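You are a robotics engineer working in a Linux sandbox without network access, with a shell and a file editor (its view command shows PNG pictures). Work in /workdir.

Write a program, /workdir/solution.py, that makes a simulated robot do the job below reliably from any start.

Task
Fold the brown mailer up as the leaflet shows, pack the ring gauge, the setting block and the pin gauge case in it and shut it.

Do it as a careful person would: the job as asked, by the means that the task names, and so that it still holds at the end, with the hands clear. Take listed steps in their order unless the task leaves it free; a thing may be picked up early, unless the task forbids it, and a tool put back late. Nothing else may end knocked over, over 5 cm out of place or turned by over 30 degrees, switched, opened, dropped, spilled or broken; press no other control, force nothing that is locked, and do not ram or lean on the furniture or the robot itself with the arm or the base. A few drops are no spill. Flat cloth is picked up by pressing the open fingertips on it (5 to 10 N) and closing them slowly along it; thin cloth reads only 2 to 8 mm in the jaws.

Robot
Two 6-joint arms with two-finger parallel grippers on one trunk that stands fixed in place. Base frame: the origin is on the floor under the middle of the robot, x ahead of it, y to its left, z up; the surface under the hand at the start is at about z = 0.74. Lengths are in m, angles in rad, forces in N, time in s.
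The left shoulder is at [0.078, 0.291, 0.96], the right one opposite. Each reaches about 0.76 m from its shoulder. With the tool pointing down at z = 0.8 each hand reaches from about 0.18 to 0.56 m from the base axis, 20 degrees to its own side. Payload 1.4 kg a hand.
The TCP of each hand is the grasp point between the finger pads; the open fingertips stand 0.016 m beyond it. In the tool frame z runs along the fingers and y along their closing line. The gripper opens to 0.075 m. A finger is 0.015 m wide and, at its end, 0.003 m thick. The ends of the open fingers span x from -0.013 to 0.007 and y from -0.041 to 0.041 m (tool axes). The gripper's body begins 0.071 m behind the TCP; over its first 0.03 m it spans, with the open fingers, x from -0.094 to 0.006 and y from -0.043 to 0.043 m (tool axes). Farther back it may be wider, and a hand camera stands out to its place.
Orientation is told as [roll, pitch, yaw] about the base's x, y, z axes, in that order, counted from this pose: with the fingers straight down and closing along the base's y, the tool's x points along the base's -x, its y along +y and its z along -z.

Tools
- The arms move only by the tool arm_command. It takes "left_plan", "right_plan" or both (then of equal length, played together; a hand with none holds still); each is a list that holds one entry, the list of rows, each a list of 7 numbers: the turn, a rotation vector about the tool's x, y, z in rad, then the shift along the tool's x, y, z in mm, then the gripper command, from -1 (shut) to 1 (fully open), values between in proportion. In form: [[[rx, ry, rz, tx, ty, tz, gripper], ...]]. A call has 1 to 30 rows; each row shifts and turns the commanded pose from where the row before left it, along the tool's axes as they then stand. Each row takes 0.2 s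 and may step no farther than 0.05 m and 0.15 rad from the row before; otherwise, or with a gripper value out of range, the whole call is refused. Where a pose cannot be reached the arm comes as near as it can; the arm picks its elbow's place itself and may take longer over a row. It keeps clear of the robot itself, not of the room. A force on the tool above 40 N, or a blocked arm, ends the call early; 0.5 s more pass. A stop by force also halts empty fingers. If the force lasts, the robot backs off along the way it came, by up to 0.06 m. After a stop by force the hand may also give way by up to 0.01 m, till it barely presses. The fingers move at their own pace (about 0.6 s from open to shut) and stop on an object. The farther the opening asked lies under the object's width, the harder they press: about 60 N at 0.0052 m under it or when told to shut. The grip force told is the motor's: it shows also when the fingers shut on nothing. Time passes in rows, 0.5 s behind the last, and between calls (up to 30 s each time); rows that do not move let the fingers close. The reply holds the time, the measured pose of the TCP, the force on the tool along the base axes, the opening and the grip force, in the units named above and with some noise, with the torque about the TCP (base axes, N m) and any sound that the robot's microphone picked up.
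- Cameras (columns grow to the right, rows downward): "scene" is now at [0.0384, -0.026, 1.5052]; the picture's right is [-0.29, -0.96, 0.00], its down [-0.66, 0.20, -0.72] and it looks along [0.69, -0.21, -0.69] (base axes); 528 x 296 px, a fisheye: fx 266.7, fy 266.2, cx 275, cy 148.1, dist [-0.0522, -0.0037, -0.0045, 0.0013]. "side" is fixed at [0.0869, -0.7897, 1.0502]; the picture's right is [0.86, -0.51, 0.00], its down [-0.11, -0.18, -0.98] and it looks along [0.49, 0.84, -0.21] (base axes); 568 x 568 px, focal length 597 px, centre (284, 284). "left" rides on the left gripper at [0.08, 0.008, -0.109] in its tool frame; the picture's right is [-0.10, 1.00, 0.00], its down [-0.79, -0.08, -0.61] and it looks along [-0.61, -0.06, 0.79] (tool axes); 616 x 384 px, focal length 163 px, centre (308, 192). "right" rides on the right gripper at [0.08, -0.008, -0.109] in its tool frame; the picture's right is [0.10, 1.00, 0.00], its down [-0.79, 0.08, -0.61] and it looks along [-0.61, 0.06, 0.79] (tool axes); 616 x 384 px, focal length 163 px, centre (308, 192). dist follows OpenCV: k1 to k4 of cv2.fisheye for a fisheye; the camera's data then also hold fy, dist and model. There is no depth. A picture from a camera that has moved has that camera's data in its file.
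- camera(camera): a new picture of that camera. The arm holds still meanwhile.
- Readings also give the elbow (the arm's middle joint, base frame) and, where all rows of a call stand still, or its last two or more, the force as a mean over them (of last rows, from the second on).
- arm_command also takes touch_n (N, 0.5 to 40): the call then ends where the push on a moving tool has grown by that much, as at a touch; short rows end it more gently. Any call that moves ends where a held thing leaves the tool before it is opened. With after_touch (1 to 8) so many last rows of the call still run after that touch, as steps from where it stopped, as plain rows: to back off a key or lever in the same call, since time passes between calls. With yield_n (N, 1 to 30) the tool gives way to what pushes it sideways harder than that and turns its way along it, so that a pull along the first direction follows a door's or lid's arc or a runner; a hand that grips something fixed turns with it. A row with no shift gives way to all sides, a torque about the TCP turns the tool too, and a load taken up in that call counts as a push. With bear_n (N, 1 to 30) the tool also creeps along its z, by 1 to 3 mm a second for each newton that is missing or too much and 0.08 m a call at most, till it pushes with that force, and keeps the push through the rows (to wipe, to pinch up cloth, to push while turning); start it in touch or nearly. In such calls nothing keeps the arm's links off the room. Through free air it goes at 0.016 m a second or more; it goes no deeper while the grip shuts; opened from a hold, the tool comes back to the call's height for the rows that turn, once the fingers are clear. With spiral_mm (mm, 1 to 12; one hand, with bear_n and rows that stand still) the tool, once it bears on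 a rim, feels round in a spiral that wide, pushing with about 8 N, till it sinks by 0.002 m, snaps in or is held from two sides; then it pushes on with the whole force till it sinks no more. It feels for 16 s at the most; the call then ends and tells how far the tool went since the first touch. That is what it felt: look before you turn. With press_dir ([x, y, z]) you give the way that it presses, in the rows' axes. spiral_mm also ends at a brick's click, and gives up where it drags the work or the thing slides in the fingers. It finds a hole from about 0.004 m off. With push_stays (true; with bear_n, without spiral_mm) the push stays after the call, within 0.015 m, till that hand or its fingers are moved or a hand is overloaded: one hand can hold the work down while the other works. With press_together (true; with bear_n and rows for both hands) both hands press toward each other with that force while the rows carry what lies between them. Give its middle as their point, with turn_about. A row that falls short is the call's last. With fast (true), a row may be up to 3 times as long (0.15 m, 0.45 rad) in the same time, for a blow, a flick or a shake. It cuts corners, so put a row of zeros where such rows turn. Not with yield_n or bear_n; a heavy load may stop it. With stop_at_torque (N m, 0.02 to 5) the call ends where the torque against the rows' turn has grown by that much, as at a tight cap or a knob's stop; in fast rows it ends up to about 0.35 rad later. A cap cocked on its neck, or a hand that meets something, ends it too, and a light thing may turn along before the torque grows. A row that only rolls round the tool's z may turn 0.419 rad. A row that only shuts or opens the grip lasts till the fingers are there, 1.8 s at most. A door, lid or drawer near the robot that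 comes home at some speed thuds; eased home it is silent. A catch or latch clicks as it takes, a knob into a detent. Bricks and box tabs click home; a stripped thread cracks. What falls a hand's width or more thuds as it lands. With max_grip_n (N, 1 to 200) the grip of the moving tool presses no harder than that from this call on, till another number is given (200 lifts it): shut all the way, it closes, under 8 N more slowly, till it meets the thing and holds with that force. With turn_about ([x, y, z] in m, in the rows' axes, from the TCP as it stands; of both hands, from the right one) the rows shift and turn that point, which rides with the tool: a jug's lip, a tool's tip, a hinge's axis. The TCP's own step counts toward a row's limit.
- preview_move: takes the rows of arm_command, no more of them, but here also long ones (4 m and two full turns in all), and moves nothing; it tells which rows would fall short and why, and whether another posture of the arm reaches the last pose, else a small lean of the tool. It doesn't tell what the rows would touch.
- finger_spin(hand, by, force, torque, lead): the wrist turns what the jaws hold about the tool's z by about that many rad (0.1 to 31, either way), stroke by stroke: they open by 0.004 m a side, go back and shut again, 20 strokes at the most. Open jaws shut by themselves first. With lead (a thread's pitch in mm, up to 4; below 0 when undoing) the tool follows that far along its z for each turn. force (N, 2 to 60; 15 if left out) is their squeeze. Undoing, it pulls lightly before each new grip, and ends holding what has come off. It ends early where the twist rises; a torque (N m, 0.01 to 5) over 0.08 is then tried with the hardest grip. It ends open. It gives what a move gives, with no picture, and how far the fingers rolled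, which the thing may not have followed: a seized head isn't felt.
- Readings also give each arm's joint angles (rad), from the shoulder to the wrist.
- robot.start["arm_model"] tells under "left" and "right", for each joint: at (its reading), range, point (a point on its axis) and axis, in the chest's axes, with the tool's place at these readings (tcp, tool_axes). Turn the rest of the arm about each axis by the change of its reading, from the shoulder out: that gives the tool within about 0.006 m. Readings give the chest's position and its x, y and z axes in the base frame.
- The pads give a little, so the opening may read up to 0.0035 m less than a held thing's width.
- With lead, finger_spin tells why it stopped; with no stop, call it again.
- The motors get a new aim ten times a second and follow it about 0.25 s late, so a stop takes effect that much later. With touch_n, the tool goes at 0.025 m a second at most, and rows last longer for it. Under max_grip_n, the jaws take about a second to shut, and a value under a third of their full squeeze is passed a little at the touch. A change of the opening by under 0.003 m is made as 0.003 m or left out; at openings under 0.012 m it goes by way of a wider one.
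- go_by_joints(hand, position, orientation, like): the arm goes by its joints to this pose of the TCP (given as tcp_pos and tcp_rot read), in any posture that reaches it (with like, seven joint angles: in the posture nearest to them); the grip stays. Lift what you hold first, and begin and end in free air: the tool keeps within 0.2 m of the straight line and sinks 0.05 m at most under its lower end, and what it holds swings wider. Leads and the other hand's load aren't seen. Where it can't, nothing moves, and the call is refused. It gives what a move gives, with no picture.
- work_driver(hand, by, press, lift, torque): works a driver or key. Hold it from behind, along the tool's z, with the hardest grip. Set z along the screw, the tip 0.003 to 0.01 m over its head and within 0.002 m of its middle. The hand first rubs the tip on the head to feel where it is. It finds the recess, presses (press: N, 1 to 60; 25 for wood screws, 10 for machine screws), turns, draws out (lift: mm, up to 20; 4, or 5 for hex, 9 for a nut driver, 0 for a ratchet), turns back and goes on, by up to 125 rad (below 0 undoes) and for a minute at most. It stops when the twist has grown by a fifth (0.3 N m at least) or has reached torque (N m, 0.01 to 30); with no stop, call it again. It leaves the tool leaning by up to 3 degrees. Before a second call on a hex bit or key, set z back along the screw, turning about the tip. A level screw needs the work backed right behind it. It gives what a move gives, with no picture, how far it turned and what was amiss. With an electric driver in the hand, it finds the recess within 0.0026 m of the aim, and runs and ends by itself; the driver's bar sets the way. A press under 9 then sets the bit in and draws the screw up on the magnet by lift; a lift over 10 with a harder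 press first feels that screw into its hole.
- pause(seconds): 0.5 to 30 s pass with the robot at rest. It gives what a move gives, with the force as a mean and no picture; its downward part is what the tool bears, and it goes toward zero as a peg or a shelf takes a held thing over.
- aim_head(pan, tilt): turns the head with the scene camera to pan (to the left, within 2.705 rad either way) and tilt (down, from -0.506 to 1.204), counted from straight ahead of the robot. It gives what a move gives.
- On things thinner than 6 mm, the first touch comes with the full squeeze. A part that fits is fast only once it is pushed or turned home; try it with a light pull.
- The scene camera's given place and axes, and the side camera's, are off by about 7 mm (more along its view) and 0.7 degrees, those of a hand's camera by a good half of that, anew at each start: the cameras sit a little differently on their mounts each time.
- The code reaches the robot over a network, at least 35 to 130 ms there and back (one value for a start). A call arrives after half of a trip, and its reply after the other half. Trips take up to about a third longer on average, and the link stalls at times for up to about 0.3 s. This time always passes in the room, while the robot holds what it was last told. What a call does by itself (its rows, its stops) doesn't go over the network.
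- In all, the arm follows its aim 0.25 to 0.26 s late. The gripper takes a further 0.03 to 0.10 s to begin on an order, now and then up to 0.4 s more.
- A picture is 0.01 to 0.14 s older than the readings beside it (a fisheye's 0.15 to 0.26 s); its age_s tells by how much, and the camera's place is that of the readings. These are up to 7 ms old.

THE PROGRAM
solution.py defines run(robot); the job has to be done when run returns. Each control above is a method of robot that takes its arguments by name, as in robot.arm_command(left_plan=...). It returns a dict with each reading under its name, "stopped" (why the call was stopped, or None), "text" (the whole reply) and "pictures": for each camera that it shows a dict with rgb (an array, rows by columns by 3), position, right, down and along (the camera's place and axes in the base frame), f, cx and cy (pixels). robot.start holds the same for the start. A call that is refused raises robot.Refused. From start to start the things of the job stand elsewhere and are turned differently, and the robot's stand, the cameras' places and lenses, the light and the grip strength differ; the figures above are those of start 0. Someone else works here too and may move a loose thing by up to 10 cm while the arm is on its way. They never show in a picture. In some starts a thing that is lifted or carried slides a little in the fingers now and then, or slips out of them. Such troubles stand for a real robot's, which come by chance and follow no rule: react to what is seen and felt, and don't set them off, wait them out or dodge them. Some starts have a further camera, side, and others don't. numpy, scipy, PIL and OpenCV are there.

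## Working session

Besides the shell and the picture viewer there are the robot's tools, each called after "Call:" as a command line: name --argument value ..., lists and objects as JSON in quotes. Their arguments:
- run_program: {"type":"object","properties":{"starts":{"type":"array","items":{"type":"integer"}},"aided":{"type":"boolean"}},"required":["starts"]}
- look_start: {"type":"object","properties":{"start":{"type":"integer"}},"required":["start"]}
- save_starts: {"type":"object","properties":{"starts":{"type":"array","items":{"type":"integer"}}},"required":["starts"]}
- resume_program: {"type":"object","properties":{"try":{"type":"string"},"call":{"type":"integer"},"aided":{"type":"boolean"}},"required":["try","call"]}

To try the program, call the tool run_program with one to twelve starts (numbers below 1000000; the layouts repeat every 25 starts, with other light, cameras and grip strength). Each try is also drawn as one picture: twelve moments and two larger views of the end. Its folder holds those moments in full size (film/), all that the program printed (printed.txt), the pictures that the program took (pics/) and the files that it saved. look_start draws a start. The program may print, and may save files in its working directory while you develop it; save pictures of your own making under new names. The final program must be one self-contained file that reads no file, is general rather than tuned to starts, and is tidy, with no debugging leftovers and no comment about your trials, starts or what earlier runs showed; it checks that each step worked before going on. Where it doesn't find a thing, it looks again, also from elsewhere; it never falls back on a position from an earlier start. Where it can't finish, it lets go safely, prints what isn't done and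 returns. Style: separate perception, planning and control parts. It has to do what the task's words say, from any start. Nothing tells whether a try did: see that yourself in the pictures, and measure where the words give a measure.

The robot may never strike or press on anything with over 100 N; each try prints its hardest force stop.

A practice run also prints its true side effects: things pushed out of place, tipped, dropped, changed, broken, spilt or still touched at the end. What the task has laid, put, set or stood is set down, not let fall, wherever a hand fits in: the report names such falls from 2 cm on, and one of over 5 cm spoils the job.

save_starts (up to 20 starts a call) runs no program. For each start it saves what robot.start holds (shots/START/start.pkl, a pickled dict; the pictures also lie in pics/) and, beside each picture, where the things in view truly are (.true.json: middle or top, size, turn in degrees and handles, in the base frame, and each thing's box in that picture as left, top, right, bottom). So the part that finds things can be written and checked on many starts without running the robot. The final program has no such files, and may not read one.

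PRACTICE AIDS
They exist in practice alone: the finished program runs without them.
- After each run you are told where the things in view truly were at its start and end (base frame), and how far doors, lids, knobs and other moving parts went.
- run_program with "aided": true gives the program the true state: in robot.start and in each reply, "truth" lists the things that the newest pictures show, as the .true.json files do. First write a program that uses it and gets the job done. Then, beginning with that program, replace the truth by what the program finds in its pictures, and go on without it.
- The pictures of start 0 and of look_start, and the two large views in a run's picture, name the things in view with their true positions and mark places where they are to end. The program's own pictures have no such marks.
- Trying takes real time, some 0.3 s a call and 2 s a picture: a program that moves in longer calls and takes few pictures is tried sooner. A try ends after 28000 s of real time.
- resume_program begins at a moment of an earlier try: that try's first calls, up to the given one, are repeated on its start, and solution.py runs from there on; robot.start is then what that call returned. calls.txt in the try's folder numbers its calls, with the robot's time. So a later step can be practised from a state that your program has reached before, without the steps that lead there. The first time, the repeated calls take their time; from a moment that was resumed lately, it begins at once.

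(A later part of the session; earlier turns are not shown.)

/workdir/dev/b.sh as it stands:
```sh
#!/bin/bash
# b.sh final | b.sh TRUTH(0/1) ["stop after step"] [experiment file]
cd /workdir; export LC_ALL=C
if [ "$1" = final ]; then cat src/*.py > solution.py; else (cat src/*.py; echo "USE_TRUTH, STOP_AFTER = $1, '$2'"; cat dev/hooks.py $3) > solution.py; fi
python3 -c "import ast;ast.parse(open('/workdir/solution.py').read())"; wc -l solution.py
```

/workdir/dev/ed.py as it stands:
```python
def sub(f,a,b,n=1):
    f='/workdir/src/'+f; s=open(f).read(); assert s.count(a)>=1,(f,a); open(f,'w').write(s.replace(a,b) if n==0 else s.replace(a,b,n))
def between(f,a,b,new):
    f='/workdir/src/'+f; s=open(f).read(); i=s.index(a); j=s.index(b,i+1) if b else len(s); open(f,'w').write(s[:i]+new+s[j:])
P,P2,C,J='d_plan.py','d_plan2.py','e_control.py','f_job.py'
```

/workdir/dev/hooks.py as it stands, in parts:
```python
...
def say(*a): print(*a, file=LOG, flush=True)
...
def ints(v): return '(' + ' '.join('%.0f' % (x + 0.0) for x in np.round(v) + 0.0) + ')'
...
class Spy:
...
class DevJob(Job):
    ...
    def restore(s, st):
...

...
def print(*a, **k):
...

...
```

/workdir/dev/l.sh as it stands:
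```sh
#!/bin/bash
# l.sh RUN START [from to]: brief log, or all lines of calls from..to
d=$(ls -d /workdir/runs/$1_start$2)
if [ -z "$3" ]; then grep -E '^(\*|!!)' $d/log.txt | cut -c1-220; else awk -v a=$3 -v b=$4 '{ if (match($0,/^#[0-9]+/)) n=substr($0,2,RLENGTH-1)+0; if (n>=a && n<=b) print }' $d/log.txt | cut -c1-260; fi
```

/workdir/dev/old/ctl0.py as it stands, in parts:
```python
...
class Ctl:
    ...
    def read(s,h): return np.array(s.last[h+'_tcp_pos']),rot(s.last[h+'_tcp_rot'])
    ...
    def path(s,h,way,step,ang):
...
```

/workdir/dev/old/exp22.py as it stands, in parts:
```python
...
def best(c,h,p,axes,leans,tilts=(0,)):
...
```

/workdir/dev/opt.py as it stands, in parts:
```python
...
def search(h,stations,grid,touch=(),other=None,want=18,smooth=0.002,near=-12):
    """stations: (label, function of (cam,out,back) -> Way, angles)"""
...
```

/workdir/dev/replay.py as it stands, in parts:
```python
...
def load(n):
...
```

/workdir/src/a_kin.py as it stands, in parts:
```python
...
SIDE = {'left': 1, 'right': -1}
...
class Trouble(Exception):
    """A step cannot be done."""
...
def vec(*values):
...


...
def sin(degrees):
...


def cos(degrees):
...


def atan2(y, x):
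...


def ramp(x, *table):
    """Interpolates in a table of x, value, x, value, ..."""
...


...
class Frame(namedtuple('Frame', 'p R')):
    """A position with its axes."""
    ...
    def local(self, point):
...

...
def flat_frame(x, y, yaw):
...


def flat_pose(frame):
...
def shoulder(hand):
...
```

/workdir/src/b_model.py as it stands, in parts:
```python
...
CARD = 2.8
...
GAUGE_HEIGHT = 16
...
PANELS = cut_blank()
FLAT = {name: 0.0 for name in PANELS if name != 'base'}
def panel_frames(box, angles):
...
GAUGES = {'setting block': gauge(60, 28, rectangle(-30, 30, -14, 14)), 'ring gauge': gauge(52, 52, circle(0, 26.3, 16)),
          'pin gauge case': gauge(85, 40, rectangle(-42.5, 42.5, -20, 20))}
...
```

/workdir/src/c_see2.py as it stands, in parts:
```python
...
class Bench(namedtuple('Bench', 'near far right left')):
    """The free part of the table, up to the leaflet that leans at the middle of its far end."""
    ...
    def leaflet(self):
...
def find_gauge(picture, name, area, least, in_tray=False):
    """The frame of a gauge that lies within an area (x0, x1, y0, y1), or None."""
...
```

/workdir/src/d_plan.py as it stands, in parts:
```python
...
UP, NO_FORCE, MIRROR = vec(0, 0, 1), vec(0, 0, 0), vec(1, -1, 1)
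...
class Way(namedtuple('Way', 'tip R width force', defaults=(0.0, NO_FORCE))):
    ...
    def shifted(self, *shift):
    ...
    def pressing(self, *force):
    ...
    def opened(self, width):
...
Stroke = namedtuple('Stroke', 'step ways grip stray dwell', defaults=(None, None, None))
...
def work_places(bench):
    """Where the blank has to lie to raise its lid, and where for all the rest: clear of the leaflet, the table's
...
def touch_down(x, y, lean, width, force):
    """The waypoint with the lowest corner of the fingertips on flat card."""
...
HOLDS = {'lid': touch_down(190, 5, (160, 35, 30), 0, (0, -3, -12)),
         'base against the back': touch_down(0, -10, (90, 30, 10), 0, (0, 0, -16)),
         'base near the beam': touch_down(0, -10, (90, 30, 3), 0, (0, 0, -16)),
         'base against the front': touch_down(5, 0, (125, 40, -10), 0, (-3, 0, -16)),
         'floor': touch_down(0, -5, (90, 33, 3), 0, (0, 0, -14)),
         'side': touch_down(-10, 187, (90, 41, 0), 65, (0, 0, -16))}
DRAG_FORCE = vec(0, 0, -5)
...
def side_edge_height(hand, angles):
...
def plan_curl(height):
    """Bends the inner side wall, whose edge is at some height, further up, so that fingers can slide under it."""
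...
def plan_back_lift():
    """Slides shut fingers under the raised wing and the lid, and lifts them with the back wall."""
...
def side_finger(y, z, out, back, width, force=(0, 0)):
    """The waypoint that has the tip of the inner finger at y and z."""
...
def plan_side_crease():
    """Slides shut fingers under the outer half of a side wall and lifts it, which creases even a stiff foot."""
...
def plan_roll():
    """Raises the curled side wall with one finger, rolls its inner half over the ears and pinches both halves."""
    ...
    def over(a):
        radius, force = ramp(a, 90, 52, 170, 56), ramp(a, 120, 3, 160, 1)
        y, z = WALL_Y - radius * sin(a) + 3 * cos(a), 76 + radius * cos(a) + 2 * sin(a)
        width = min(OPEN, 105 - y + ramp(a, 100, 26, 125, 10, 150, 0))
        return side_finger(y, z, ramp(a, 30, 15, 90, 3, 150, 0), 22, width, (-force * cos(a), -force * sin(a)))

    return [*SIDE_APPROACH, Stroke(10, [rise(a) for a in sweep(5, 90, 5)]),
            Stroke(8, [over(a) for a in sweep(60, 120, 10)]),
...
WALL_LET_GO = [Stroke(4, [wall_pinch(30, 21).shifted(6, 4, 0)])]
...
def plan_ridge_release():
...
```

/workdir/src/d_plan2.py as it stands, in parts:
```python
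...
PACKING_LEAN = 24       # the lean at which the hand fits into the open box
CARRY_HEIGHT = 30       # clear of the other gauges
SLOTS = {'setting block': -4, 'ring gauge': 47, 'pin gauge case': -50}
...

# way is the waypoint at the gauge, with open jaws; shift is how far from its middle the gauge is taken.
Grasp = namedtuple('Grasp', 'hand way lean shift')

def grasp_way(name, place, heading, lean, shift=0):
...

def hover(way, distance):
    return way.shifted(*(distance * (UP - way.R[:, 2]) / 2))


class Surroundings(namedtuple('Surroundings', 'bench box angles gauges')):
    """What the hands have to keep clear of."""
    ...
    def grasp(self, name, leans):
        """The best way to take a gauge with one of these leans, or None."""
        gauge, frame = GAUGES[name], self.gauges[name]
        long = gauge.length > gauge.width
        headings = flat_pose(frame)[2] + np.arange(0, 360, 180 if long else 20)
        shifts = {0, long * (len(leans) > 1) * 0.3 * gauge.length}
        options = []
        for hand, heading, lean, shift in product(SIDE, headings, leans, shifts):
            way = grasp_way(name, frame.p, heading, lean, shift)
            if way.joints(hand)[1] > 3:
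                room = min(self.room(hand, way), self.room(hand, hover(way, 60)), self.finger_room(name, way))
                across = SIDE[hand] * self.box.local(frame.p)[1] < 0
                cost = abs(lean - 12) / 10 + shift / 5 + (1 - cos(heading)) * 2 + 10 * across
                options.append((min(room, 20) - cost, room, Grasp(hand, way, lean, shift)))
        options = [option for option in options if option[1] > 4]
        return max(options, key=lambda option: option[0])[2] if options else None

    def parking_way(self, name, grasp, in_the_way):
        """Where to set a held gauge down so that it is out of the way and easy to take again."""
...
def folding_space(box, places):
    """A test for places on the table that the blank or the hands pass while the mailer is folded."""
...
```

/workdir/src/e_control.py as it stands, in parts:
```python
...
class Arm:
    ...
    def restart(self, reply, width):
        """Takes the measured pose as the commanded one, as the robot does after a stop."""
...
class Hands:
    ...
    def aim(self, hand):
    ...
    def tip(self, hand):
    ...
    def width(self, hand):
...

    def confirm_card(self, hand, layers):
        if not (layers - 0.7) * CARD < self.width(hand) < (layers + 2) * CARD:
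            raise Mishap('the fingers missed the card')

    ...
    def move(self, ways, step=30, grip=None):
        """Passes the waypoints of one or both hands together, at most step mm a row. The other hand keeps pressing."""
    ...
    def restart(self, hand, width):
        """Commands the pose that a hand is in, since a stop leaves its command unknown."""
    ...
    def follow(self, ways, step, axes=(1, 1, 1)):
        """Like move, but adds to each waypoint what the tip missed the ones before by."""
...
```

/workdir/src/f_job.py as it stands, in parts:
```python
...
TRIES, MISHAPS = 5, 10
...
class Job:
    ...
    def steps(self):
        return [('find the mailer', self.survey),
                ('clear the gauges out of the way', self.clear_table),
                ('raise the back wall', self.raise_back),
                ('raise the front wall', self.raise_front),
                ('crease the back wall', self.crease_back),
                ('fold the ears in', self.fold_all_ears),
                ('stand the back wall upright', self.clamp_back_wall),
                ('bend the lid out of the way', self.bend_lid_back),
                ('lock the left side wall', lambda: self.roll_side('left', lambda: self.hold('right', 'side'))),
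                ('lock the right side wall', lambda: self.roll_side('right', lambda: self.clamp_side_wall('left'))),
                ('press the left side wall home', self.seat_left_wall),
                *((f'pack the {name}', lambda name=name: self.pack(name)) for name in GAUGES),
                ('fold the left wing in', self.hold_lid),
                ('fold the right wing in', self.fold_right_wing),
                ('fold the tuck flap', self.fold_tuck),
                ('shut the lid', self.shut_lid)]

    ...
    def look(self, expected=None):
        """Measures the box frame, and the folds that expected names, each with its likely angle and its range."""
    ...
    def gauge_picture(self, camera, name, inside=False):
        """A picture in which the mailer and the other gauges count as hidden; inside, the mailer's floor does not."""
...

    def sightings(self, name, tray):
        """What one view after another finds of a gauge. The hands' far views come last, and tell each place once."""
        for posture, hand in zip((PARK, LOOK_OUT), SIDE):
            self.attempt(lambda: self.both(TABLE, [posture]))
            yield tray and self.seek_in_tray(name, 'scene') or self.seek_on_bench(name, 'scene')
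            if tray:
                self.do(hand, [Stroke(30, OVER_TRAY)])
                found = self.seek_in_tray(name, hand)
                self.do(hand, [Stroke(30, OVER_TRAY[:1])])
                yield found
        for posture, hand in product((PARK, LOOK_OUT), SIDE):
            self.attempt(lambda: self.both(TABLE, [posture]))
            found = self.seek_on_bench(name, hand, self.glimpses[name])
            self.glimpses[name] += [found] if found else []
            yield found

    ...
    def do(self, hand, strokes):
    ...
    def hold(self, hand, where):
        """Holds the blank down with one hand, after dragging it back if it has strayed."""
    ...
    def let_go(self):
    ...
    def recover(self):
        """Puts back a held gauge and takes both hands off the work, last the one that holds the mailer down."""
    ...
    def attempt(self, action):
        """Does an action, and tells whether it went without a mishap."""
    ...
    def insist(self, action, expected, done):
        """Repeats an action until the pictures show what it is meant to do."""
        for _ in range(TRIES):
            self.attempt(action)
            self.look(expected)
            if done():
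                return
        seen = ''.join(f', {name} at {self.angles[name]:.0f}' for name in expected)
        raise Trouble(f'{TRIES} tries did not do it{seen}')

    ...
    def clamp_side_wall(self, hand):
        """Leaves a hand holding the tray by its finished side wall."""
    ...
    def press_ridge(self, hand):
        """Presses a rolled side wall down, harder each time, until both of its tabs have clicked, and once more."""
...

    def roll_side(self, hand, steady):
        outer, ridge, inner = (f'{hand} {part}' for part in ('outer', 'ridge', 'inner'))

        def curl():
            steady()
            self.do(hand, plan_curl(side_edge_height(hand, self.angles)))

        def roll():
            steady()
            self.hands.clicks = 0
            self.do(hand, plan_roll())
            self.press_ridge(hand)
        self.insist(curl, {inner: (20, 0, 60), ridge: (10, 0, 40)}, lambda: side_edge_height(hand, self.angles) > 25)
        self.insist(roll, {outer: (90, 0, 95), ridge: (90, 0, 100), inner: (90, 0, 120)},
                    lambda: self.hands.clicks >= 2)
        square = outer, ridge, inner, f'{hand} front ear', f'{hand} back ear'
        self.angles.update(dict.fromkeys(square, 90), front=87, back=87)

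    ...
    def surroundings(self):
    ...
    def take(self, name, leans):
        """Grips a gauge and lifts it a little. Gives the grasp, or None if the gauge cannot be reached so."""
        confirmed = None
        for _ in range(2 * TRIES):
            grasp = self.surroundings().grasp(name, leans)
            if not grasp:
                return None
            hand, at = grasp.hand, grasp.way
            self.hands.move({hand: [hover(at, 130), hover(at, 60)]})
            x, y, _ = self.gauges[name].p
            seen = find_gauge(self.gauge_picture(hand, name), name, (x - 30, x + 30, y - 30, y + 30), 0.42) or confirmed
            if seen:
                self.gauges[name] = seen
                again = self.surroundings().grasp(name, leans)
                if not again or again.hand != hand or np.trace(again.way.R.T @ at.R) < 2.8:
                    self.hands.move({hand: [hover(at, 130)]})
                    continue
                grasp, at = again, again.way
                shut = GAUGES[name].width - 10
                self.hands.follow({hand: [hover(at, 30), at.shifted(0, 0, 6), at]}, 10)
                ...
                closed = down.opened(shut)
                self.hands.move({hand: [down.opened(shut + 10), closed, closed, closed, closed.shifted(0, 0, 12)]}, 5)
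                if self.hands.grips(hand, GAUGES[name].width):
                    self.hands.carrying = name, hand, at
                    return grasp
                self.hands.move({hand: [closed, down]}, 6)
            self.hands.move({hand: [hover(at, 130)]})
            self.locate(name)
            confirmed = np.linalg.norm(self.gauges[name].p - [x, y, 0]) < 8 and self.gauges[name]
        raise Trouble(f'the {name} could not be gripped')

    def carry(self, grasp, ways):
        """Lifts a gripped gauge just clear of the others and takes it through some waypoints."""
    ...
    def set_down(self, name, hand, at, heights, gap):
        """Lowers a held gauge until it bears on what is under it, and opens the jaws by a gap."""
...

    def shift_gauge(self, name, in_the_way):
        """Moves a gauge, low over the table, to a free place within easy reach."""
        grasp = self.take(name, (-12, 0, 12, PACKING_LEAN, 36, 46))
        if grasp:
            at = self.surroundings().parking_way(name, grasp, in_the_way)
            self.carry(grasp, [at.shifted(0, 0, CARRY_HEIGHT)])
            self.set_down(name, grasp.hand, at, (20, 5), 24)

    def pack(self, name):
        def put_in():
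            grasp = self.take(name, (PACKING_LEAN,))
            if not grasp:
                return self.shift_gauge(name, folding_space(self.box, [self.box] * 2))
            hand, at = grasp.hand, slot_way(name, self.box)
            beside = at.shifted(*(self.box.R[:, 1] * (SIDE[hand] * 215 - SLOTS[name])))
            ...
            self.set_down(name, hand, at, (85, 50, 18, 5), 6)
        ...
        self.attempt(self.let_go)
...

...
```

```bash
cd /workdir; PYTHONPATH=dev python3 - <<'EOF'
from ed import *
sub(P, '''        return side_finger(y, z, ramp(a, 30, 15, 90, 3, 150, 0), 22, width, (-force * cos(a), -force * sin(a)))

    return''', '''        return side_finger(y, z, ramp(a, 30, 15, 90, 3, 150, 0), 22, width, (-force * cos(a), -force * sin(a)))
    return''')
sub(J, '''                ('lock the left side wall', lambda: self.roll_side('left', lambda: self.hold('right', 'side'))),
                ('lock the right side wall', lambda: self.roll_side('right', lambda: self.clamp_side_wall('left'))),
''', '''                *((f'lock the {hand} side wall', lambda hand=hand: self.roll_side(hand)) for hand in SIDE),
''')
between(J, '    def roll_side(self, hand, steady):', '        self.insist(curl, ', '''    def roll_side(self, hand):
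        outer, ridge, inner = (f'{hand} {part}' for part in ('outer', 'ridge', 'inner'))

        def steady(where='side'):
            if hand == 'left':
                self.hold('right', where)
            else:
                self.clamp_side_wall('left')

        def curl():
            steady()
            self.do(hand, plan_curl(side_edge_height(hand, self.angles)))

        def roll():
            steady()
            self.hands.clicks = 0
            self.do(hand, plan_roll())
            rolled = self.hands.pinches(hand, 3)
            self.do(hand, WALL_LET_GO)
            if rolled:
                return self.press_ridge(hand)
            self.do(hand, plan_ridge_release()[1:])
            self.look({outer: (0, 0, 95), ridge: (10, 0, 60), inner: (30, 0, 70)})
            if self.angles[outer] < 15:
                steady('floor')
                self.do(hand, plan_side_crease())
''')
sub(C, '''    def confirm_card(self, hand, layers):
        if not (layers - 0.7) * CARD < self.width(hand) < (layers + 2) * CARD:
''', '''    def pinches(self, hand, layers):
        return self.width(hand) > (layers - 0.7) * CARD

    def confirm_card(self, hand, layers):
        if not self.pinches(hand, layers) or self.width(hand) > (layers + 2) * CARD:
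''')
EOF
grep -n "^SIDE\b\|^SIDE =" src/*.py
dev/l.sh 126 105 108 137; for d in runs/12[356]_start*; do grep -H -E "force on the tool passed" $d/log.txt $d/printed.txt 2>/dev/null | cut -c1-130 | grep -v PRINT | sort -u; done
```

```text
src/a_kin.py:19:SIDE = {'left': 1, 'right': -1}
#108 | r9 (190 -5 58) e(2 1 -1) F(0 0 -2) w0   >> box=(321 -79 0)
#109 | r13 (0 -240 120) e(0 2 -1) F(4 -1 0) w70
* look #110 1s box (321 -79 0) err(2 -1 1)
#111 | r13 (0 10 12) e(-5 -1 -3) F(1 0 3) w0
#112 | r7 (0 10 7) e(-8 -6 -4) F(-4 -4 26) w0
#113 | l18 (200 185 30) e(0 2 -2) F(-4 -1 1) w0
#114 | l9 (200 122 10) e(2 8 -2) F(-2 4 2) w0   >> Lw=24
#115 | l7 (199 84 18) e(4 45 -10) F(-1 0 -1) w0 a(4 1 1)   >> Lw=23 box=(321 -80 -1)
!! #115 ['stopped in row 3 (right hand): the force on the tool passed its limit at 40 N (the readings are from after the stop); the commanded pose is ']
#118 | r6 (0 10 7) e(-6 -6 -3) F(-4 -4 24) w0   >> box=(320 -80 -1)
* PRINT Trying again: a move fell short: stopped in row 3 (right hand): the force on the tool passed its limit at 40 N (the readings are from after the stop); the commanded pose is now the measured one
#119 | l2 (203 130 12) e(0 1 -1) F(5 1 -4) w11   >> B=1 Lw=28
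#120 | l11 (195 166 120) e(1 1 1) F(0 0 -2) w11   >> B=0 Lw=17
#121 | l17 (2 240 120) e(1 -1 -1) F(2 0 0) w70   >> box=(321 -80 -1)
#122 | r7 (-6 5 5) e(4 4 3) F(-2 -1 1) w11   >> box=(319 -80 -1)
#123 | r11 (-13 -17 120) e(0 -1 2) F(-1 0 -2) w11
#124 | r8 (-2 -240 120) e(-1 3 -1) F(-2 1 -1) w70
* look #127 4s box (319 -80 -1) err(3 -1 1) B=0/0? Lid=-1/0? Lw=16/17?
#128 | r13 (0 10 12) e(-3 0 -3) F(2 0 1) w0
#129 | r7 (0 10 7) e(-7 -6 -3) F(-2 -3 24) w0
#130 | l18 (200 185 30) e(2 0 -1) F(0 0 0) w0
#131 | l9 (200 122 10) e(4 8 -1) F(-4 4 3) w0   >> Lw=26
#132 | l7 (199 84 18) e(6 9 -1) F(2 3 -2) w0   >> B=2 Lw=47 box=(321 -80 -3)
#133 | l5 (196 83 35) e(2 8 -5) F(-1 2 -3) w0   >> B=9 Lid=3 Lw=45
#134 | l30 (74 72 136) e(-4 6 -8) F(5 2 -2) w0   >> B=87 Lid=6 Lw=22 box=(321 -81 -3)
#135 | l10 (176 80 78) e(1 1 0) F(-4 1 1) w0   >> B=45 Lid=2 Lw=24
#136 | l21 (0 240 120) e(-2 0 0) F(0 0 0) w70   >> B=34 box=(321 -80 -3)
* look #139 3s box (321 -80 -3) err(1 -1 1) B=33/34 Lid=-1/2? Lw=20/24?
runs/123_start27/log.txt:!! #354 ['stopped in row 7 (left hand): the force on the tool passed its limit at 40 N (the readings are 
runs/123_start27/printed.txt:Trying again: a move fell short: stopped in row 7 (left hand): the force on the tool passed its limit
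runs/125_start102/printed.txt:Trying again: a move fell short: stopped in row 7 (right hand): the force on the tool passed its lim
runs/125_start103/printed.txt:Trying again: a move fell short: stopped in row 3 (right hand): the force on the tool passed its lim
runs/125_start105/printed.txt:Trying again: a move fell short: stopped in row 3 (left hand): the force on the tool passed its limi
runs/125_start105/printed.txt:Trying again: a move fell short: stopped in row 3 (right hand): the force on the tool passed its lim
runs/125_start109/printed.txt:Trying again: a move fell short: stopped in row 7 (right hand): the force on the tool passed its lim
runs/125_start110/printed.txt:Trying again: a move fell short: stopped in row 7 (right hand): the force on the tool passed its lim
runs/126_start105/log.txt:!! #115 ['stopped in row 3 (right hand): the force on the tool passed its limit at 40 N (the readings ar
runs/126_start105/printed.txt:Trying again: a move fell short: stopped in row 3 (right hand): the force on the tool passed its lim
```

```bash
cd /workdir; ls runs/125_start110; cat runs/125_start110/printed.txt | cut -c1-220; grep -n -i "stop" runs/125_start110/calls.txt | head; sed -n 95,125p runs/125_start110/calls.txt | cut -c1-160; dev/l.sh 126 110 | grep -n "raise the back" -A12 | cut -c1-150
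```

```text
calls.txt
film
film.png
pics
printed.txt
solution.py
Trying again: a move fell short: stopped in row 7 (right hand): the force on the tool passed its limit at 40 N (the readings are from after the stop); the commanded pose is now the measured one
Trying again: a move fell short: stopped in row 7 (right hand): the force on the tool passed its limit at 40 N (the readings are from after the stop); the commanded pose is now the measured one
Trying again: a move fell short: stopped in row 7 (right hand): the force on the tool passed its limit at 40 N (the readings are from after the stop); the commanded pose is now the measured one
The mailer is folded, packed and shut.
95 139.3 s arm_command
96 142.4 s arm_command
97 144.0 s arm_command
98 147.7 s arm_command
99 149.7 s arm_command
100 152.1 s arm_command
101 155.9 s arm_command
102 159.0 s arm_command
103 159.1 s camera
104 159.2 s camera
105 159.4 s camera
106 162.2 s arm_command
107 165.4 s arm_command
108 165.5 s camera
109 169.1 s arm_command
110 171.1 s arm_command
111 175.3 s arm_command
112 177.7 s arm_command
113 179.8 s arm_command
114 180.7 s go_by_joints
115 181.5 s go_by_joints
116 183.3 s arm_command
117 184.3 s arm_command
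118 187.1 s arm_command
119 191.1 s arm_command
120 193.7 s arm_command
121 196.5 s arm_command
122 198.7 s arm_command
123 198.8 s camera
124 198.9 s camera
125 199.0 s camera
10:* == raise the back wall (resume at 82; 129 s real)
11-* look #86 2s box (306 12 -8) err(2 0 -1)
12-* look #88 1s box (315 2 -2) err(2 -1 0)
13-* look #90 1s box (315 1 -1) err(1 0 -1)
14-* look #93 1s box (315 1 -1) err(1 2 -1)
15-* look #105 2s box (315 2 -1) err(2 1 -1) Lw=23/21
16-* look #108 1s box (316 3 -1) err(1 0 0)
17-* look #120 4s box (316 2 -1) err(2 2 -1) B=34/33 Lid=0/2? Lw=22/25?
18-* look #123 2s box (316 3 -1) err(2 1 -1)
19-* look #134 3s box (316 3 -1) err(2 2 -1) B=56/59? Lid=-1/1?
20-* == raise the front wall (resume at 134; 334 s real)
21-* look #137 1s box (317 3 -1) err(1 1 -1)
22-* look #141 1s box (336 2 0) err(0 0 -1)
```

```bash
cd /workdir; for d in runs/12[36]_start*; do echo "$(basename $d) $(grep -E '\(0 10 7\)' $d/log.txt | head -1 | cut -d'|' -f2 | cut -c1-50) || $(grep -E '\(199 84 18\)' $d/log.txt | head -1 | cut -d'|' -f2 | cut -c1-110)"; done
```

```text
123_start25  r7 (0 10 7) e(-8 -3 -1) F(-3 -2 25) w0 ||  l7 (199 84 18) e(2 10 -4) F(3 3 -2) w0   >> B=3 Lw=48 box=(336 2 2)
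123_start26  r7 (0 10 7) e(-6 -5 0) F(-2 -3 26) w0 ||  l7 (199 84 18) e(1 10 -3) F(4 3 -3) w0   >> B=3 Lw=48 box=(307 2 -2)
123_start27  r7 (0 10 7) e(-4 -6 -1) F(-1 -2 24) w0 ||  l7 (199 84 18) e(3 12 -4) F(-1 4 -1) w0   >> B=2 Lw=48 Lid=1 box=(339 2 -1)
123_start30  r7 (0 10 7) e(-7 -6 -3) F(-2 -3 24) w0 ||  l7 (199 84 18) e(5 9 -2) F(2 3 0) w0   >> B=4 Lid=1 Lw=48 box=(321 -79 0)
123_start32  r7 (0 10 7) e(-6 -5 -1) F(-2 -2 24) w0 ||  l7 (199 84 18) e(7 10 0) F(2 4 -1) w0   >> Lw=48 B=3 Lid=1 box=(335 1 0)
123_start43  ||  l7 (199 84 18) e(1 11 -4) F(2 4 -1) w0   >> B=4 Lw=49 Lid=1
123_start53  r7 (0 10 7) e(-5 -7 -1) F(-2 -2 24) w0 ||  l7 (199 84 18) e(4 12 -2) F(4 3 -2) w0   >> B=3 Lw=48 box=(336 1 -2)
123_start54  r7 (0 10 7) e(-6 -5 -2) F(-2 -1 24) w0 ||  l7 (199 84 18) e(4 11 -2) F(4 4 -2) w0   >> B=2 Lw=47 box=(336 1 -1)
123_start62  r7 (0 10 7) e(-5 -5 -2) F(-2 -2 26) w0 ||  l7 (199 84 18) e(3 10 -3) F(4 4 -2) w0   >> B=2 Lw=47 box=(333 1 -3)
123_start67  ||  l7 (199 84 18) e(4 11 -3) F(3 3 -2) w0   >> B=3 Lid=1 Lw=48
123_start73  r7 (0 10 7) e(-5 -3 -2) F(-1 -1 24) w0 ||  l7 (199 84 18) e(1 10 -3) F(2 4 -3) w0   >> B=3 Lw=48
123_start74  r7 (0 10 7) e(-4 -5 -2) F(-2 -2 24) w0 ||  l7 (199 84 18) e(3 12 -5) F(-3 3 -1) w0   >> B=3 Lid=1 Lw=48 box=(336 0 -2)
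126_start102  r7 (0 10 7) e(-6 -6 -2) F(-3 -3 25) w0 ||  l7 (199 84 18) e(2 11 -4) F(3 3 -2) w0   >> Lw=48 B=3 box=(338 0 0)
126_start103  r7 (0 10 7) e(-4 -8 -1) F(-1 -2 23) w0 ||  l7 (199 84 18) e(3 12 -2) F(3 3 -2) w0   >> B=3 Lid=1 Lw=48
126_start105  r7 (0 10 7) e(-8 -6 -4) F(-4 -4 26) w0 ||  l7 (199 84 18) e(4 45 -10) F(-1 0 -1) w0 a(4 1 1)   >> Lw=23 box=(321 -80 -1)
126_start110  r7 (0 10 7) e(-3 -8 -2) F(-2 -4 26) w0 ||  l7 (199 84 18) e(3 10 -4) F(4 3 -2) w0   >> B=4 Lid=1 Lw=48 box=(316 2 -1)
```

```bash
cd /workdir; cat > dev/x_back.py <<'EOF'
FINE = True
def start_job(robot, marks, done, box, **angles):
    spy = Spy(robot); job = DevJob(spy)
    st = [s for s in pickle.load(open(marks, 'rb')) if s['done'] == done][-1]
    job.restore(st); spy.shown = {}; spy.n = 0; spy.when = {}; spy.ang = {}; job.step_name = 'x'
    job.box = flat_frame(*box); job.angles.update(angles); job.held = None
    for hand in SIDE: job.hands.restart(hand, job.hands.width(hand))
    return job
def run(robot):
    job = start_job(robot, '/workdir/runs/126_start110/marks.pkl', 'clear the gauges out of the way', (317, 3, -1), **{'left wing': 22})
    job.place = job.box; job.look()
    s = plan_back_lift()
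    for force in (16, 11, 16, 11, 8):
        say('* force', force)
        HOLDS['x'] = HOLDS['base against the back'].pressing(0, 0, -force)
        job.hold('right', 'x')
        try:
            job.do('left', s[:2]); say('* holder', ints(job.hands.reply['right_wrist_force']))
            job.do('left', s[2:3]); say('* holder', ints(job.hands.reply['right_wrist_force']))
            job.do('left', [Stroke(10, [s[1].ways[1], s[1].ways[0], s[0].ways[1]]), Stroke(30, [s[0].ways[0]])])
            job.let_go()
        except Mishap as m:
            say('* mishap'); job.recover(); job.look()
EOF
dev/b.sh 0 "" dev/x_back.py
```

```text
2238 solution.py
```

Call:
resume_program --try "125_start110" --call 108 --aided true

```text
start 110: the program ran to its end; ended at 278 s after 53 calls; force stops 0; side effects: none; picture: runs/130_start110/film.png
truly, at the start (base frame, m): brown mailer middle [0.293, 0.013, 0.741], turned -104.0 degrees; ring gauge middle [0.48, 0.149, 0.748], turned -7.0 degrees; brown mailer inside top [0.297, 0.012, 0.743], turned -104.0 degrees; setting block middle [0.461, 0.264, 0.748], turned -179.0 degrees; pin gauge case middle [0.285, -0.409, 0.748], turned 144.0 degrees; brown mailer right back ear middle [0.357, -0.133, 0.741], turned to 0.0 degrees (shut 90.0, open 0.0); brown mailer right wall top middle [0.251, -0.161, 0.741], turned to 0.0 degrees (shut 90.0, open 0.0); brown mailer right outer wall middle [0.26, -0.123, 0.741], turned to -0.0 degrees (shut 90.0, open 0.0); brown mailer right inner wall middle [0.242, -0.2, 0.741], turned to 0.0 degrees (shut 90.0, open 0.0); brown mailer right lid wing middle [0.454, -0.148, 0.741], turned to 0.0 degrees (shut 90.0, open 0.0); brown mailer back wall middle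 [0.389, -0.01, 0.741], turned to -0.0 degrees (shut 90.0, open 0.0); brown mailer right front ear middle [0.169, -0.088, 0.741], turned to -0.0 degrees (shut 90.0, open 0.0); brown mailer lid middle [0.482, -0.032, 0.741], turned to -0.0 degrees (shut 90.0, open 0.0); brown mailer left inner wall middle [0.344, 0.226, 0.741], turned to 0.0 degrees (shut 90.0, open 0.0); brown mailer front wall middle [0.198, 0.036, 0.741], turned to 0.0 degrees (shut 90.0, open 0.0); brown mailer tuck flap middle [0.572, -0.054, 0.741], turned to -0.0 degrees (shut 90.0, open 0.0)
truly, at the end (base frame, m): brown mailer middle [0.313, -0.003, 0.741], turned -95.0 degrees; ring gauge middle [0.57, 0.315, 0.748], turned -4.0 degrees; brown mailer inside top [0.317, -0.003, 0.743], turned -95.0 degrees; setting block middle [0.477, 0.355, 0.748], turned -173.0 degrees; pin gauge case middle [0.285, -0.409, 0.748], turned 144.0 degrees; brown mailer left lid wing middle [0.517, 0.098, 0.753], turned to 24.6 degrees (shut 90.0, open 0.0); brown mailer right inner wall middle [0.296, -0.221, 0.742], turned to -0.0 degrees (shut 90.0, open 0.0); brown mailer left back ear middle [0.42, 0.117, 0.742], turned to 0.1 degrees (shut 90.0, open 0.0); brown mailer right wall top middle [0.299, -0.182, 0.742], turned to 0.2 degrees (shut 90.0, open 0.0); brown mailer right outer wall middle [0.302, -0.142, 0.742], turned to 0.1 degrees (shut 90.0, open 0.0); brown mailer left inner wall middle [0.331, 0.216, 0.742], turned to -0.0 degrees (shut 90.0, open 0.0); brown mailer left wall top middle [0.328, 0.177, 0.742], turned to 0.2 degrees (shut 90.0, open 0.0); brown mailer right back ear middle [0.399, -0.138, 0.742], turned to 0.0 degrees (shut 90.0, open 0.0); brown mailer right front ear middle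 [0.207, -0.122, 0.742], turned to 0.0 degrees (shut 90.0, open 0.0); brown mailer left outer wall middle [0.325, 0.137, 0.742], turned to 0.0 degrees (shut 90.0, open 0.0); brown mailer lid middle [0.507, -0.018, 0.742], turned to 0.3 degrees (shut 90.0, open 0.0)
truly, parts that move: brown mailer right back ear turns from 90 (shut) to 0 (open) degrees: 0 at the start, 0 to 0.1 on the way, 0 at the end; brown mailer right wall top turns from 90 (shut) to 0 (open) degrees: 0 at the start, 0 to 0.3 on the way, 0.2 at the end; brown mailer right outer wall turns from 90 (shut) to 0 (open) degrees: -0 at the start, -0 to 0.1 on the way, 0.1 at the end; brown mailer right inner wall turns from 90 (shut) to 0 (open) degrees: 0 at the start, 0 to 0 on the way, -0 at the end; brown mailer right lid wing turns from 90 (shut) to 0 (open) degrees: 0 at the start, 0 to 0.1 on the way, 0.1 at the end; brown mailer back wall turns from 90 (shut) to 0 (open) degrees: -0 at the start, -0 to 4.1 on the way, -0 at the end; brown mailer right front ear turns from 90 (shut) to 0 (open) degrees: -0 at the start, -0 to -0 on the way, 0 at the end; brown mailer lid turns from 90 (shut) to 0 (open) degrees: -0 at the start, -0 to 1.1 on the way, 0.3 at the end
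```

```bash
cd /workdir; grep -E '^\* (force|holder|mishap)|199 84|0 10 7|200 122' runs/130_start110/log.txt | cut -c1-150
```

```text
* force 16
#5 | r7 (0 10 7) e(-4 -7 -2) F(-1 -3 25) w0   >> B=0.0
#7 | l9 (200 122 10) e(-1 11 -3) F(2 6 2) w0   >> Lw=22.9 Lid=-0.0 T=0.1
* holder (-3 -3 25)
#8 | l7 (199 84 18) e(2 11 -5) F(0 3 -2) w0   >> Lw=48.0 Ro=0.1 F=0.1 B=2.9 Lid=0.6 box=(318 2 0)
* holder (-2 -3 26)
* force 11
#15 | r5 (0 10 7) e(-4 -7 -1) F(-2 -4 20) w0
#17 | l9 (200 122 10) e(-2 7 -3) F(6 3 -2) w0   >> Lw=26.3
* holder (-3 -2 21)
#18 | l7 (199 84 18) e(3 11 -3) F(4 4 -3) w0   >> Lw=47.7 B=3.2 Lid=0.6 box=(319 2 -1)
* holder (-2 -4 22)
* force 16
#25 | r7 (0 10 7) e(-3 -9 -2) F(-3 -3 27) w0   >> B=0.0
#27 | l9 (200 122 10) e(0 5 -3) F(5 2 -3) w0   >> Lw=28.7
* holder (-2 -2 26)
#28 | l7 (199 84 18) e(3 9 -3) F(5 3 -2) w0   >> Lw=47.9 B=4.1 Lid=1.1
* holder (-3 -3 26)
* force 11
#35 | r5 (0 10 7) e(-3 -7 -1) F(-2 -2 17) w0   >> box=(319 3 -1)
#37 | l9 (200 122 10) e(0 4 -3) F(4 2 0) w0   >> Lw=28.3 box=(320 3 -1)
* holder (-2 -1 19)
#38 | l7 (199 84 18) e(1 10 -3) F(2 3 -2) w0   >> Lw=47.9 B=3.5 Lid=0.7
* holder (-2 -2 18)
* force 8
#45 | r4 (0 10 7) e(-4 -6 -1) F(-1 -2 13) w0
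#47 | l9 (200 122 10) e(-1 4 -3) F(3 1 -1) w0   >> Lw=29.7 B=0.0
* holder (-2 -2 15)
#48 | l7 (199 84 18) e(3 8 -3) F(6 3 -4) w0   >> Lw=47.7 B=3.3 Lid=1.0 box=(320 2 -3)
* holder (-2 -3 16)
```

```bash
cd /workdir; cat dev/dry2.py | cut -c1-200; cat dev/load.py; grep -n "class Bench" -A28 src/c_see*.py | cut -c1-170; dev/l.sh 126 102 | grep -E "blank|locate|pack|PRINT" | cut -c1-170
```

```text
"""Dry check of the gauge handling and the dragging on all layouts."""
src=open('dry.py').read().split("PANELS_TOO=")[0]; exec(src)
from types import SimpleNamespace
PANELS_TOO=True
B=pickle.load(open('benches.pkl','rb'))
def find_gauge(p,name,*a,**k): return job.true[name]
DryHands.grips=lambda *a:True
class D2(Dry):
    clear_table=Job.clear_table; pack=Job.pack
    def picture(s,c): return SimpleNamespace(robot=[])
    def take(s,name,leans):
        g=s.g=super().take(name,leans); print('   take',name[:4],ints(flat_pose(s.box.inverse().then(s.true[name]))),g and (g.hand,g.lean,g.shift)) if not g or V else 0; return g
    def set_down(s,name,hand,at,*a):
        super().set_down(name,hand,at,*a); y=at.R[:,1]; h=atan2(y[1],y[0])-90; s.true[name]=flat_frame(*(at.tip[:2]+s.g.shift*vec(cos(h),sin(h))),h)
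        if V: print('   put',name[:4],ints(flat_pose(s.true[name])))
V='v' in sys.argv
for k in [int(a) for a in sys.argv[1:] if a.isdigit()] or range(25):
    pose,_,items=B[k]
    logs=[m.group(1) for f in sorted(glob.glob('/workdir/runs/*/log.txt')) if int(f.split('start')[1].split('/')[0])%25==k for m in [re.search(r'bench \((.*?)\)',open(f).read())] if m]
    near=max(204,pose[0]-165); left=np.clip(pose[1]+550,430,590)
    bench=Bench(*map(float,logs[-1].split())) if logs else Bench(near,pose[0]+335,left-1150,left)
    job=D2(Fake); job.hands=DryHands(Fake,job.calibration); job.hands.job=job; job.hands.pts={}; job.hands.n=0
    job.bench=bench; job.places=work_places(bench); job.box=flat_frame(*pose); job.true={n:flat_frame(*v) for n,v in items.items()}
    print('== layout',k,'' if logs else '(guessed)')
    try:
        job.tag='park'; PANELS_TOO=False; job.both(TABLE,[PARK]); PANELS_TOO=True; job.tag='clear'; job.clear_table(); job.tag='drag'; PANELS_TOO=False; job.drag_to(job.places[0]); PANELS_TOO=True
        job.box=job.place=job.places[1]; job.angles={n:90 for n in FLAT}; job.angles.update({'lid':-20,'tuck':0,'left wing':2,'right wing':0})
        for n in GAUGES: job.tag='pack '+n[:4]; job.pack(n)
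    except Trouble as t: print('   TROUBLE',t)
import glob,pickle,time,numpy as np
from PIL import Image
for _f in sorted(glob.glob('/workdir/src/[a-d]_*.py')): exec(compile(open(_f).read(),_f,'exec'))
from flatfit import truepose
def things(tr): return tr['things'] if isinstance(tr,dict) else tr
def alltruth(L):
    T={}
    for l in L[::-1]:
        for t in things(l['truth']): T[t['name']]=t
    return T
src/c_see2.py:7:class Bench(namedtuple('Bench', 'near far right left')):
src/c_see2.py-8-    """The free part of the table, up to the leaflet that leans at the middle of its far end."""
src/c_see2.py-9-
src/c_see2.py-10-    def area(self):
src/c_see2.py-11-        """Where the middle of a gauge may lie."""
src/c_see2.py-12-        return self.near + 10, self.far + 80, self.right + 20, self.left - 20
src/c_see2.py-13-
src/c_see2.py-14-    def leaflet(self):
src/c_see2.py-15-        return flat_frame(self.far, (self.left + self.right) / 2, 0), LEAFLET
src/c_see2.py-16-
src/c_see2.py-17-
src/c_see2.py-18-def find_bench(picture, blank):
src/c_see2.py-19-    grid = table_grid(100, 1000, -850, 750, 4)
src/c_see2.py-20-    tint, _, shown = picture.from_above(grid)
src/c_see2.py-21-    green = (cv2.GaussianBlur(tint, (0, 0), 1.5) - GREY_TINT) @ (TABLE_TINT - GREY_TINT) / 0.0065
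src/c_see2.py-22-    card = blank_distance(blank.local(grid)) < 10
src/c_see2.py-23-    free = cv2.morphologyEx((shown & (green > 0.6) | card).astype(np.uint8), cv2.MORPH_OPEN, np.ones((3, 3)))
src/c_see2.py-24-    labels = cv2.connectedComponents(free)[1]
src/c_see2.py-25-    free = labels == np.median(labels[card])
src/c_see2.py-26-    x, y = np.ma.array(grid[..., 0], mask=~free), grid[0, :, 1]
src/c_see2.py-27-    ends = x.max(0).filled(np.inf)
src/c_see2.py-28-    far = np.percentile(ends[np.abs(y - blank.p[1]) < 300], 20)
src/c_see2.py-29-    middle = np.median(y[(np.abs(ends - far) < 40) & (np.abs(y - blank.p[1]) < 350)])
src/c_see2.py-30-    return Bench(np.median(x.min(0).compressed()), far, middle - TABLE_WIDTH / 2, middle + TABLE_WIDTH / 2)
src/c_see2.py-31-
src/c_see2.py-32-
src/c_see2.py-33-class Window:
src/c_see2.py-34-    """A grid of a picture's pixels around some points, against which drawn solids are scored: by the evidence of
src/c_see2.py-35-    the pixels that they cover, and by the contrast along their outlines."""
* blank (387 35 3) bench (248 740 -604 596) places (335 0 0) (375 0 0) offsets (0 0 0 2 2 0) (2 -1 1 -2 2 0)
* locate pin gauge case (514 -370 75) err (-1 0 -1)
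* locate setting block (528 281 144) err (-1 1 -6)
* locate ring gauge (717 374 0) err (-3 -3 -76)
* locate setting block (530 371 8) err (-2 -1 -1)
* == pack the setting block (resume at 337; 961 s real)
* locate setting block (530 371 15) err (-2 -1 6)
* locate setting block (385 0 0) err (4 0 -1)
* == pack the ring gauge (resume at 364; 1022 s real)
* locate ring gauge (716 376 0) err (-4 -1 -76)
* locate ring gauge (609 349 0) err (-4 -3 -82)
* locate ring gauge (381 54 0) err (5 2 -83)
* == pack the pin gauge case (resume at 404; 1092 s real)
* locate pin gauge case (514 -370 75) err (-1 0 -1)
* locate pin gauge case (564 -427 75) err (-3 1 0)
* locate pin gauge case (564 -427 75) err (-3 1 0)
* locate pin gauge case (566 -427 75) err (-2 1 0)
* locate pin gauge case (566 -427 75) err (-2 1 0)
* locate pin gauge case (566 -427 73) err (-1 1 -2)
* PRINT Could not pack the pin gauge case: the pin gauge case could not be packed
```

```bash
cd /workdir; PYTHONPATH=dev python3 - <<'EOF'
from ed import *
sub(P2, '''CARRY_HEIGHT = 30 ''', '''LEANS = -12, 0, 12, PACKING_LEAN, 36, 46
CARRY_HEIGHT = 30 ''')
sub(P2, '''Grasp = namedtuple('Grasp', 'hand way lean shift')''', '''Grasp = namedtuple('Grasp', 'hand way lean shift room')''')
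sub(P2, '''# way is the waypoint at the gauge, with open jaws; shift is how far from its middle the gauge is taken.''',
 '''# way: the waypoint at the gauge, with open jaws. shift: how far from its middle it is taken. room: to spare.''')
sub(P2, '''                options.append((min(room, 20) - cost, room, Grasp(hand, way, lean, shift)))
        options = [option for option in options if option[1] > 4]
        return max(options, key=lambda option: option[0])[2] if options else None
''', '''                options += [(min(room, 20) - cost, Grasp(hand, way, lean, shift, room))] * (room > 4)
        return best(options)

    def clearance(self, name, places):
        """How far places on the table are from the mailer, the leaflet, the other gauges and the table's edges."""
        bench, frames = self.bench, panel_frames(self.box, self.angles)
        things = [(frames[part], panel.solid) for part, panel in PANELS.items()] + [bench.leaflet()]
        things += [(frame, GAUGES[other].solid) for other, frame in self.gauges.items() if other != name]
        edges = [places[:, 0] - bench.near, places[:, 1] - bench.right, bench.left - places[:, 1]]
        return np.min(edges + [solid.distance(frame.local(places + UP)) for frame, solid in things], 0)

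    def drag(self, name):
        """How to drag a gauge to where the jaws get at it: the hand, where it presses on it and the shift, or None."""
        frame, presses = self.gauges[name], []
        for hand, swing, lean in product(SIDE, (-40, 0, 40), LEANS):
            heading = atan2(*(frame.p - shoulder(hand))[1::-1]) + swing
            press = grasp_way(name, frame.p, heading, lean).opened(0).shifted(0, 0, GAUGE_HEIGHT - 4)
            presses += [(hand, press)] * (min(self.room(hand, press), self.room(hand, hover(press, 60))) > 4)
        for distance in (50, 100, 150):
            options = []
            for direction in range(0, 360, 30):
                shift = distance * vec(cos(direction), sin(direction), 0)
                free = self.clearance(name, frame.p + np.outer(np.linspace(0, 1, 9), shift))
                if free.min() >= min(free[0], GAUGES[name].length / 2 + 10):
                    moved = self._replace(gauges={**self.gauges, name: Frame(frame.p + shift, frame.R)})
                    grasp = moved.grasp(name, LEANS)
                    for hand, press in presses if grasp else ():
                        room = min(grasp.room, self.room(hand, press), self.room(hand, press.shifted(*shift)))
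                        options += [(room, (hand, press, shift))] * (room > 4)
            if options:
                return best(options)
        return None
''')
sub(P2, '''def hover(way, distance):''', '''def best(options):
    """The choice with the highest score, from pairs of both; None if there is none."""
    return max(options, key=lambda option: option[0])[1] if options else None


def hover(way, distance):''')
between(J, '    def shift_gauge(self, name, in_the_way):', '    def pack(self, name):', '''    def drag_gauge(self, name):
        """Presses on a gauge that the jaws cannot get at, and drags it to where they can."""
        plan = self.surroundings().drag(name)
        if not plan:
            raise Trouble(f'the {name} is out of reach')
        hand, at, shift = plan
        self.hands.move({hand: [hover(at, 130), hover(at, 60)]})
        seen = self.see_closely(hand, name)
        if seen:
            at = at.shifted(*(seen.p - self.gauges[name].p))
            self.hands.follow({hand: [hover(at, 30), at.shifted(0, 0, 8)]}, 10)
            down = self.hands.aim(hand).shifted(0, 0, -8).pressing(*DRAG_FORCE)
            end = down.shifted(*shift).pressing(*(DRAG_FORCE + 3 * shift / np.linalg.norm(shift)))
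            self.hands.move({hand: [down, end]}, 5)
            at = end._replace(tip=self.hands.tip(hand), force=NO_FORCE)
            self.hands.move({hand: [at, at.shifted(0, 0, 20)]}, 5)
        self.hands.move({hand: [hover(at, 130)]})

    def shift_gauge(self, name, in_the_way):
        """Moves a gauge, low over the table, to a free place within easy reach."""
        grasp = self.take(name, LEANS)
        if not grasp:
            return self.drag_gauge(name)
        at = self.surroundings().parking_way(name, grasp, in_the_way)
        self.carry(grasp, [at.shifted(0, 0, CARRY_HEIGHT)])
        self.set_down(name, grasp.hand, at, (20, 5), 24)

''')
sub(J, '''            x, y, _ = self.gauges[name].p
            seen = find_gauge(self.gauge_picture(hand, name), name, (x - 30, x + 30, y - 30, y + 30), 0.42) or confirmed
''', '''            expected, seen = self.gauges[name], self.see_closely(hand, name) or confirmed
''')
sub(J, '''np.linalg.norm(self.gauges[name].p - [x, y, 0]) < 8''', '''np.linalg.norm(self.gauges[name].p - expected.p) < 8''')
sub(J, '''    def sightings(self, name, tray):''', '''    def see_closely(self, hand, name):
        """Finds a gauge again from a hand that hovers over it."""
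        x, y, _ = self.gauges[name].p
        return find_gauge(self.gauge_picture(hand, name), name, (x - 30, x + 30, y - 30, y + 30), 0.42)

    def sightings(self, name, tray):''')
sub(J, '''        for _ in range(TRIES):
            self.attempt(action)
            self.look(expected)
''', '''        tries = 0
        while tries < TRIES:
            tries += self.attempt(action)
            self.look(expected)
''')
sub(P, "touch_down(0, -10, (90, 30, 10), 0, (0, 0, -16))", "touch_down(0, -10, (90, 30, 10), 0, (0, 0, -12))")
sub(P, "touch_down(0, -10, (90, 30, 3), 0, (0, 0, -16))", "touch_down(0, -10, (90, 30, 3), 0, (0, 0, -12))")
EOF
grep -n "def best\|def find_gauge" -A22 src/c_see2.py | sed -n 1,40p; grep -n "best" src/*.py | head -20
cat > dev/t_drag.py <<'EOF'
import sys,re; sys.path.insert(0,'/workdir/dev')
exec(open('/workdir/dev/load.py').read())
B=pickle.load(open('/workdir/dev/benches.pkl','rb')); rng=np.random.default_rng(int(sys.argv[1])); n=bad=none=0
for k in range(25):
    pose,_,items=B[k]
    logs=[m.group(1) for f in sorted(glob.glob('/workdir/runs/1*/log.txt')) if int(f.split('start')[1].split('/')[0])%25==k for m in [re.search(r'bench \((.*?)\)',open(f).read())] if m]
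    near=max(204,pose[0]-165); left=np.clip(pose[1]+550,430,590)
    bench=Bench(*map(float,logs[-1].split())) if logs else Bench(near,pose[0]+335,left-1150,left)
    places=work_places(bench); box=flat_frame(*pose); G={n_:flat_frame(*v) for n_,v in items.items()}
    itw=folding_space(box,places)
    for name in GAUGES:
        early=itw(name,G[name].p)
        S=Surroundings(bench,box,FLAT,G) if early else Surroundings(bench,places[1],{**{n_:90 for n_ in FLAT},'lid':-20,'tuck':0,'left wing':2,'right wing':0},{n_:f for n_,f in G.items() if not itw(n_,f.p)})
        for _ in range(3):
            a=rng.uniform(0,360); p=G[name].p+rng.uniform(40,100)*vec(cos(a),sin(a),0); f=Frame(p,G[name].R)
            if S.clearance(name,p[None])[0]<GAUGES[name].length/2: continue
            S2=S._replace(gauges={**S.gauges,name:f}); n+=1
            if not S2.grasp(name,LEANS):
                t=time.time(); d=S2.drag(name); bad+=1; none+=not d
                print(k,name,np.round(flat_pose(f)),'early' if early else 'late',d and (d[0],np.round(d[2][:2])),'%.0fs'%(time.time()-t),flush=True)
print(n,bad,none)
EOF
nproc; (cd dev; timeout 560 python3 t_drag.py 1)
```

```text
100:def find_gauge(picture, name, area, least, in_tray=False):
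101-    """The frame of a gauge that lies within an area (x0, x1, y0, y1), or None."""
102-    gauge, floor = GAUGES[name], CARD * in_tray
103-    grid = table_grid(area[0] - 40, area[1] + 40, area[2] - 40, area[3] + 40, 4, floor + 0.7 * GAUGE_HEIGHT)
104-    tint, light, shown = picture.from_above(grid)
105-    around = cv2.medianBlur((np.where(shown, light, np.median(light)) * 40).astype(np.uint8), 41) / 40
106-    within = (grid[..., :2] >= [area[0], area[2]]).all(-1) & (grid[..., :2] <= [area[1], area[3]]).all(-1)
107-    evidence = gauge_evidence(name, tint, light - around, in_tray) * shown
108-    yaws = np.arange(0, 180, 15) if gauge.length > gauge.width else [0]
109-    score, pose = best_match(evidence, grid, footprint(gauge.solid.distance, 72, 16), yaws, within)
110-    if score < least:
111-        return None
112-
113-    def placed(pose):
114-        return Frame(vec(*pose[:2], floor), turn(2, pose[2]))
115-    window = Window(picture, placed(pose).point(HALO), 1,
116-                    lambda tint, light: gauge_evidence(name, tint, light - np.median(light), in_tray) - 0.45)
117-    steps = [4, 4, 8 * (len(yaws) > 1)]
118-    pose = climb(lambda pose: window.score(window.draw([(placed(pose), gauge.solid)])), pose, steps, 4)
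119-    covered = window.draw([(placed(pose), gauge.solid)])[1] > 0
120-    return placed(pose) if covered.any() and window.clear[covered].mean() > 0.6 else None
src/c_see.py:86:def best_match(evidence, grid, template, yaws, allowed=True):
src/c_see.py:87:    """Slides a template, a function of points in its own frame, over a map; gives the best score and pose."""
src/c_see.py:116:    score, pose = best_match(evidence, grid, footprint(blank_distance, 345), np.arange(-90, 91, 3))
src/c_see2.py:73:    best = score(values)
src/c_see2.py:77:                before = best
src/c_see2.py:78:                while (trial := score(values + sign * step)) > best:
src/c_see2.py:79:                    values, best = values + sign * step, trial
src/c_see2.py:80:                if best > before:
src/c_see2.py:109:    score, pose = best_match(evidence, grid, footprint(gauge.solid.distance, 72, 16), yaws, within)
src/d_plan2.py:23:def best(options):
src/d_plan2.py:55:        """The best way to take a gauge with one of these leans, or None."""
src/d_plan2.py:68:        return best(options)
src/d_plan2.py:97:                return best(options)
2Traceback (most recent call last):
  File "/workdir/dev/t_drag.py", line 18, in <module>
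    if not S2.grasp(name,LEANS):
           ~~~~~~~~^^^^^^^^^^^^
  File "/workdir/src/d_plan2.py", line 67, in grasp
    options += [(min(room, 20) - cost, Grasp(hand, way, lean, shift, room))] * (room > 4)
               ~~~~~~~~~~~~~~~~~~~~~~~~~~~~~~~~~~~~~~~~~~~~~~~~~~~~~~~~~~~~~~^~~~~~~~~~~~
TypeError: can't multiply sequence by non-int of type 'numpy.bool'
```

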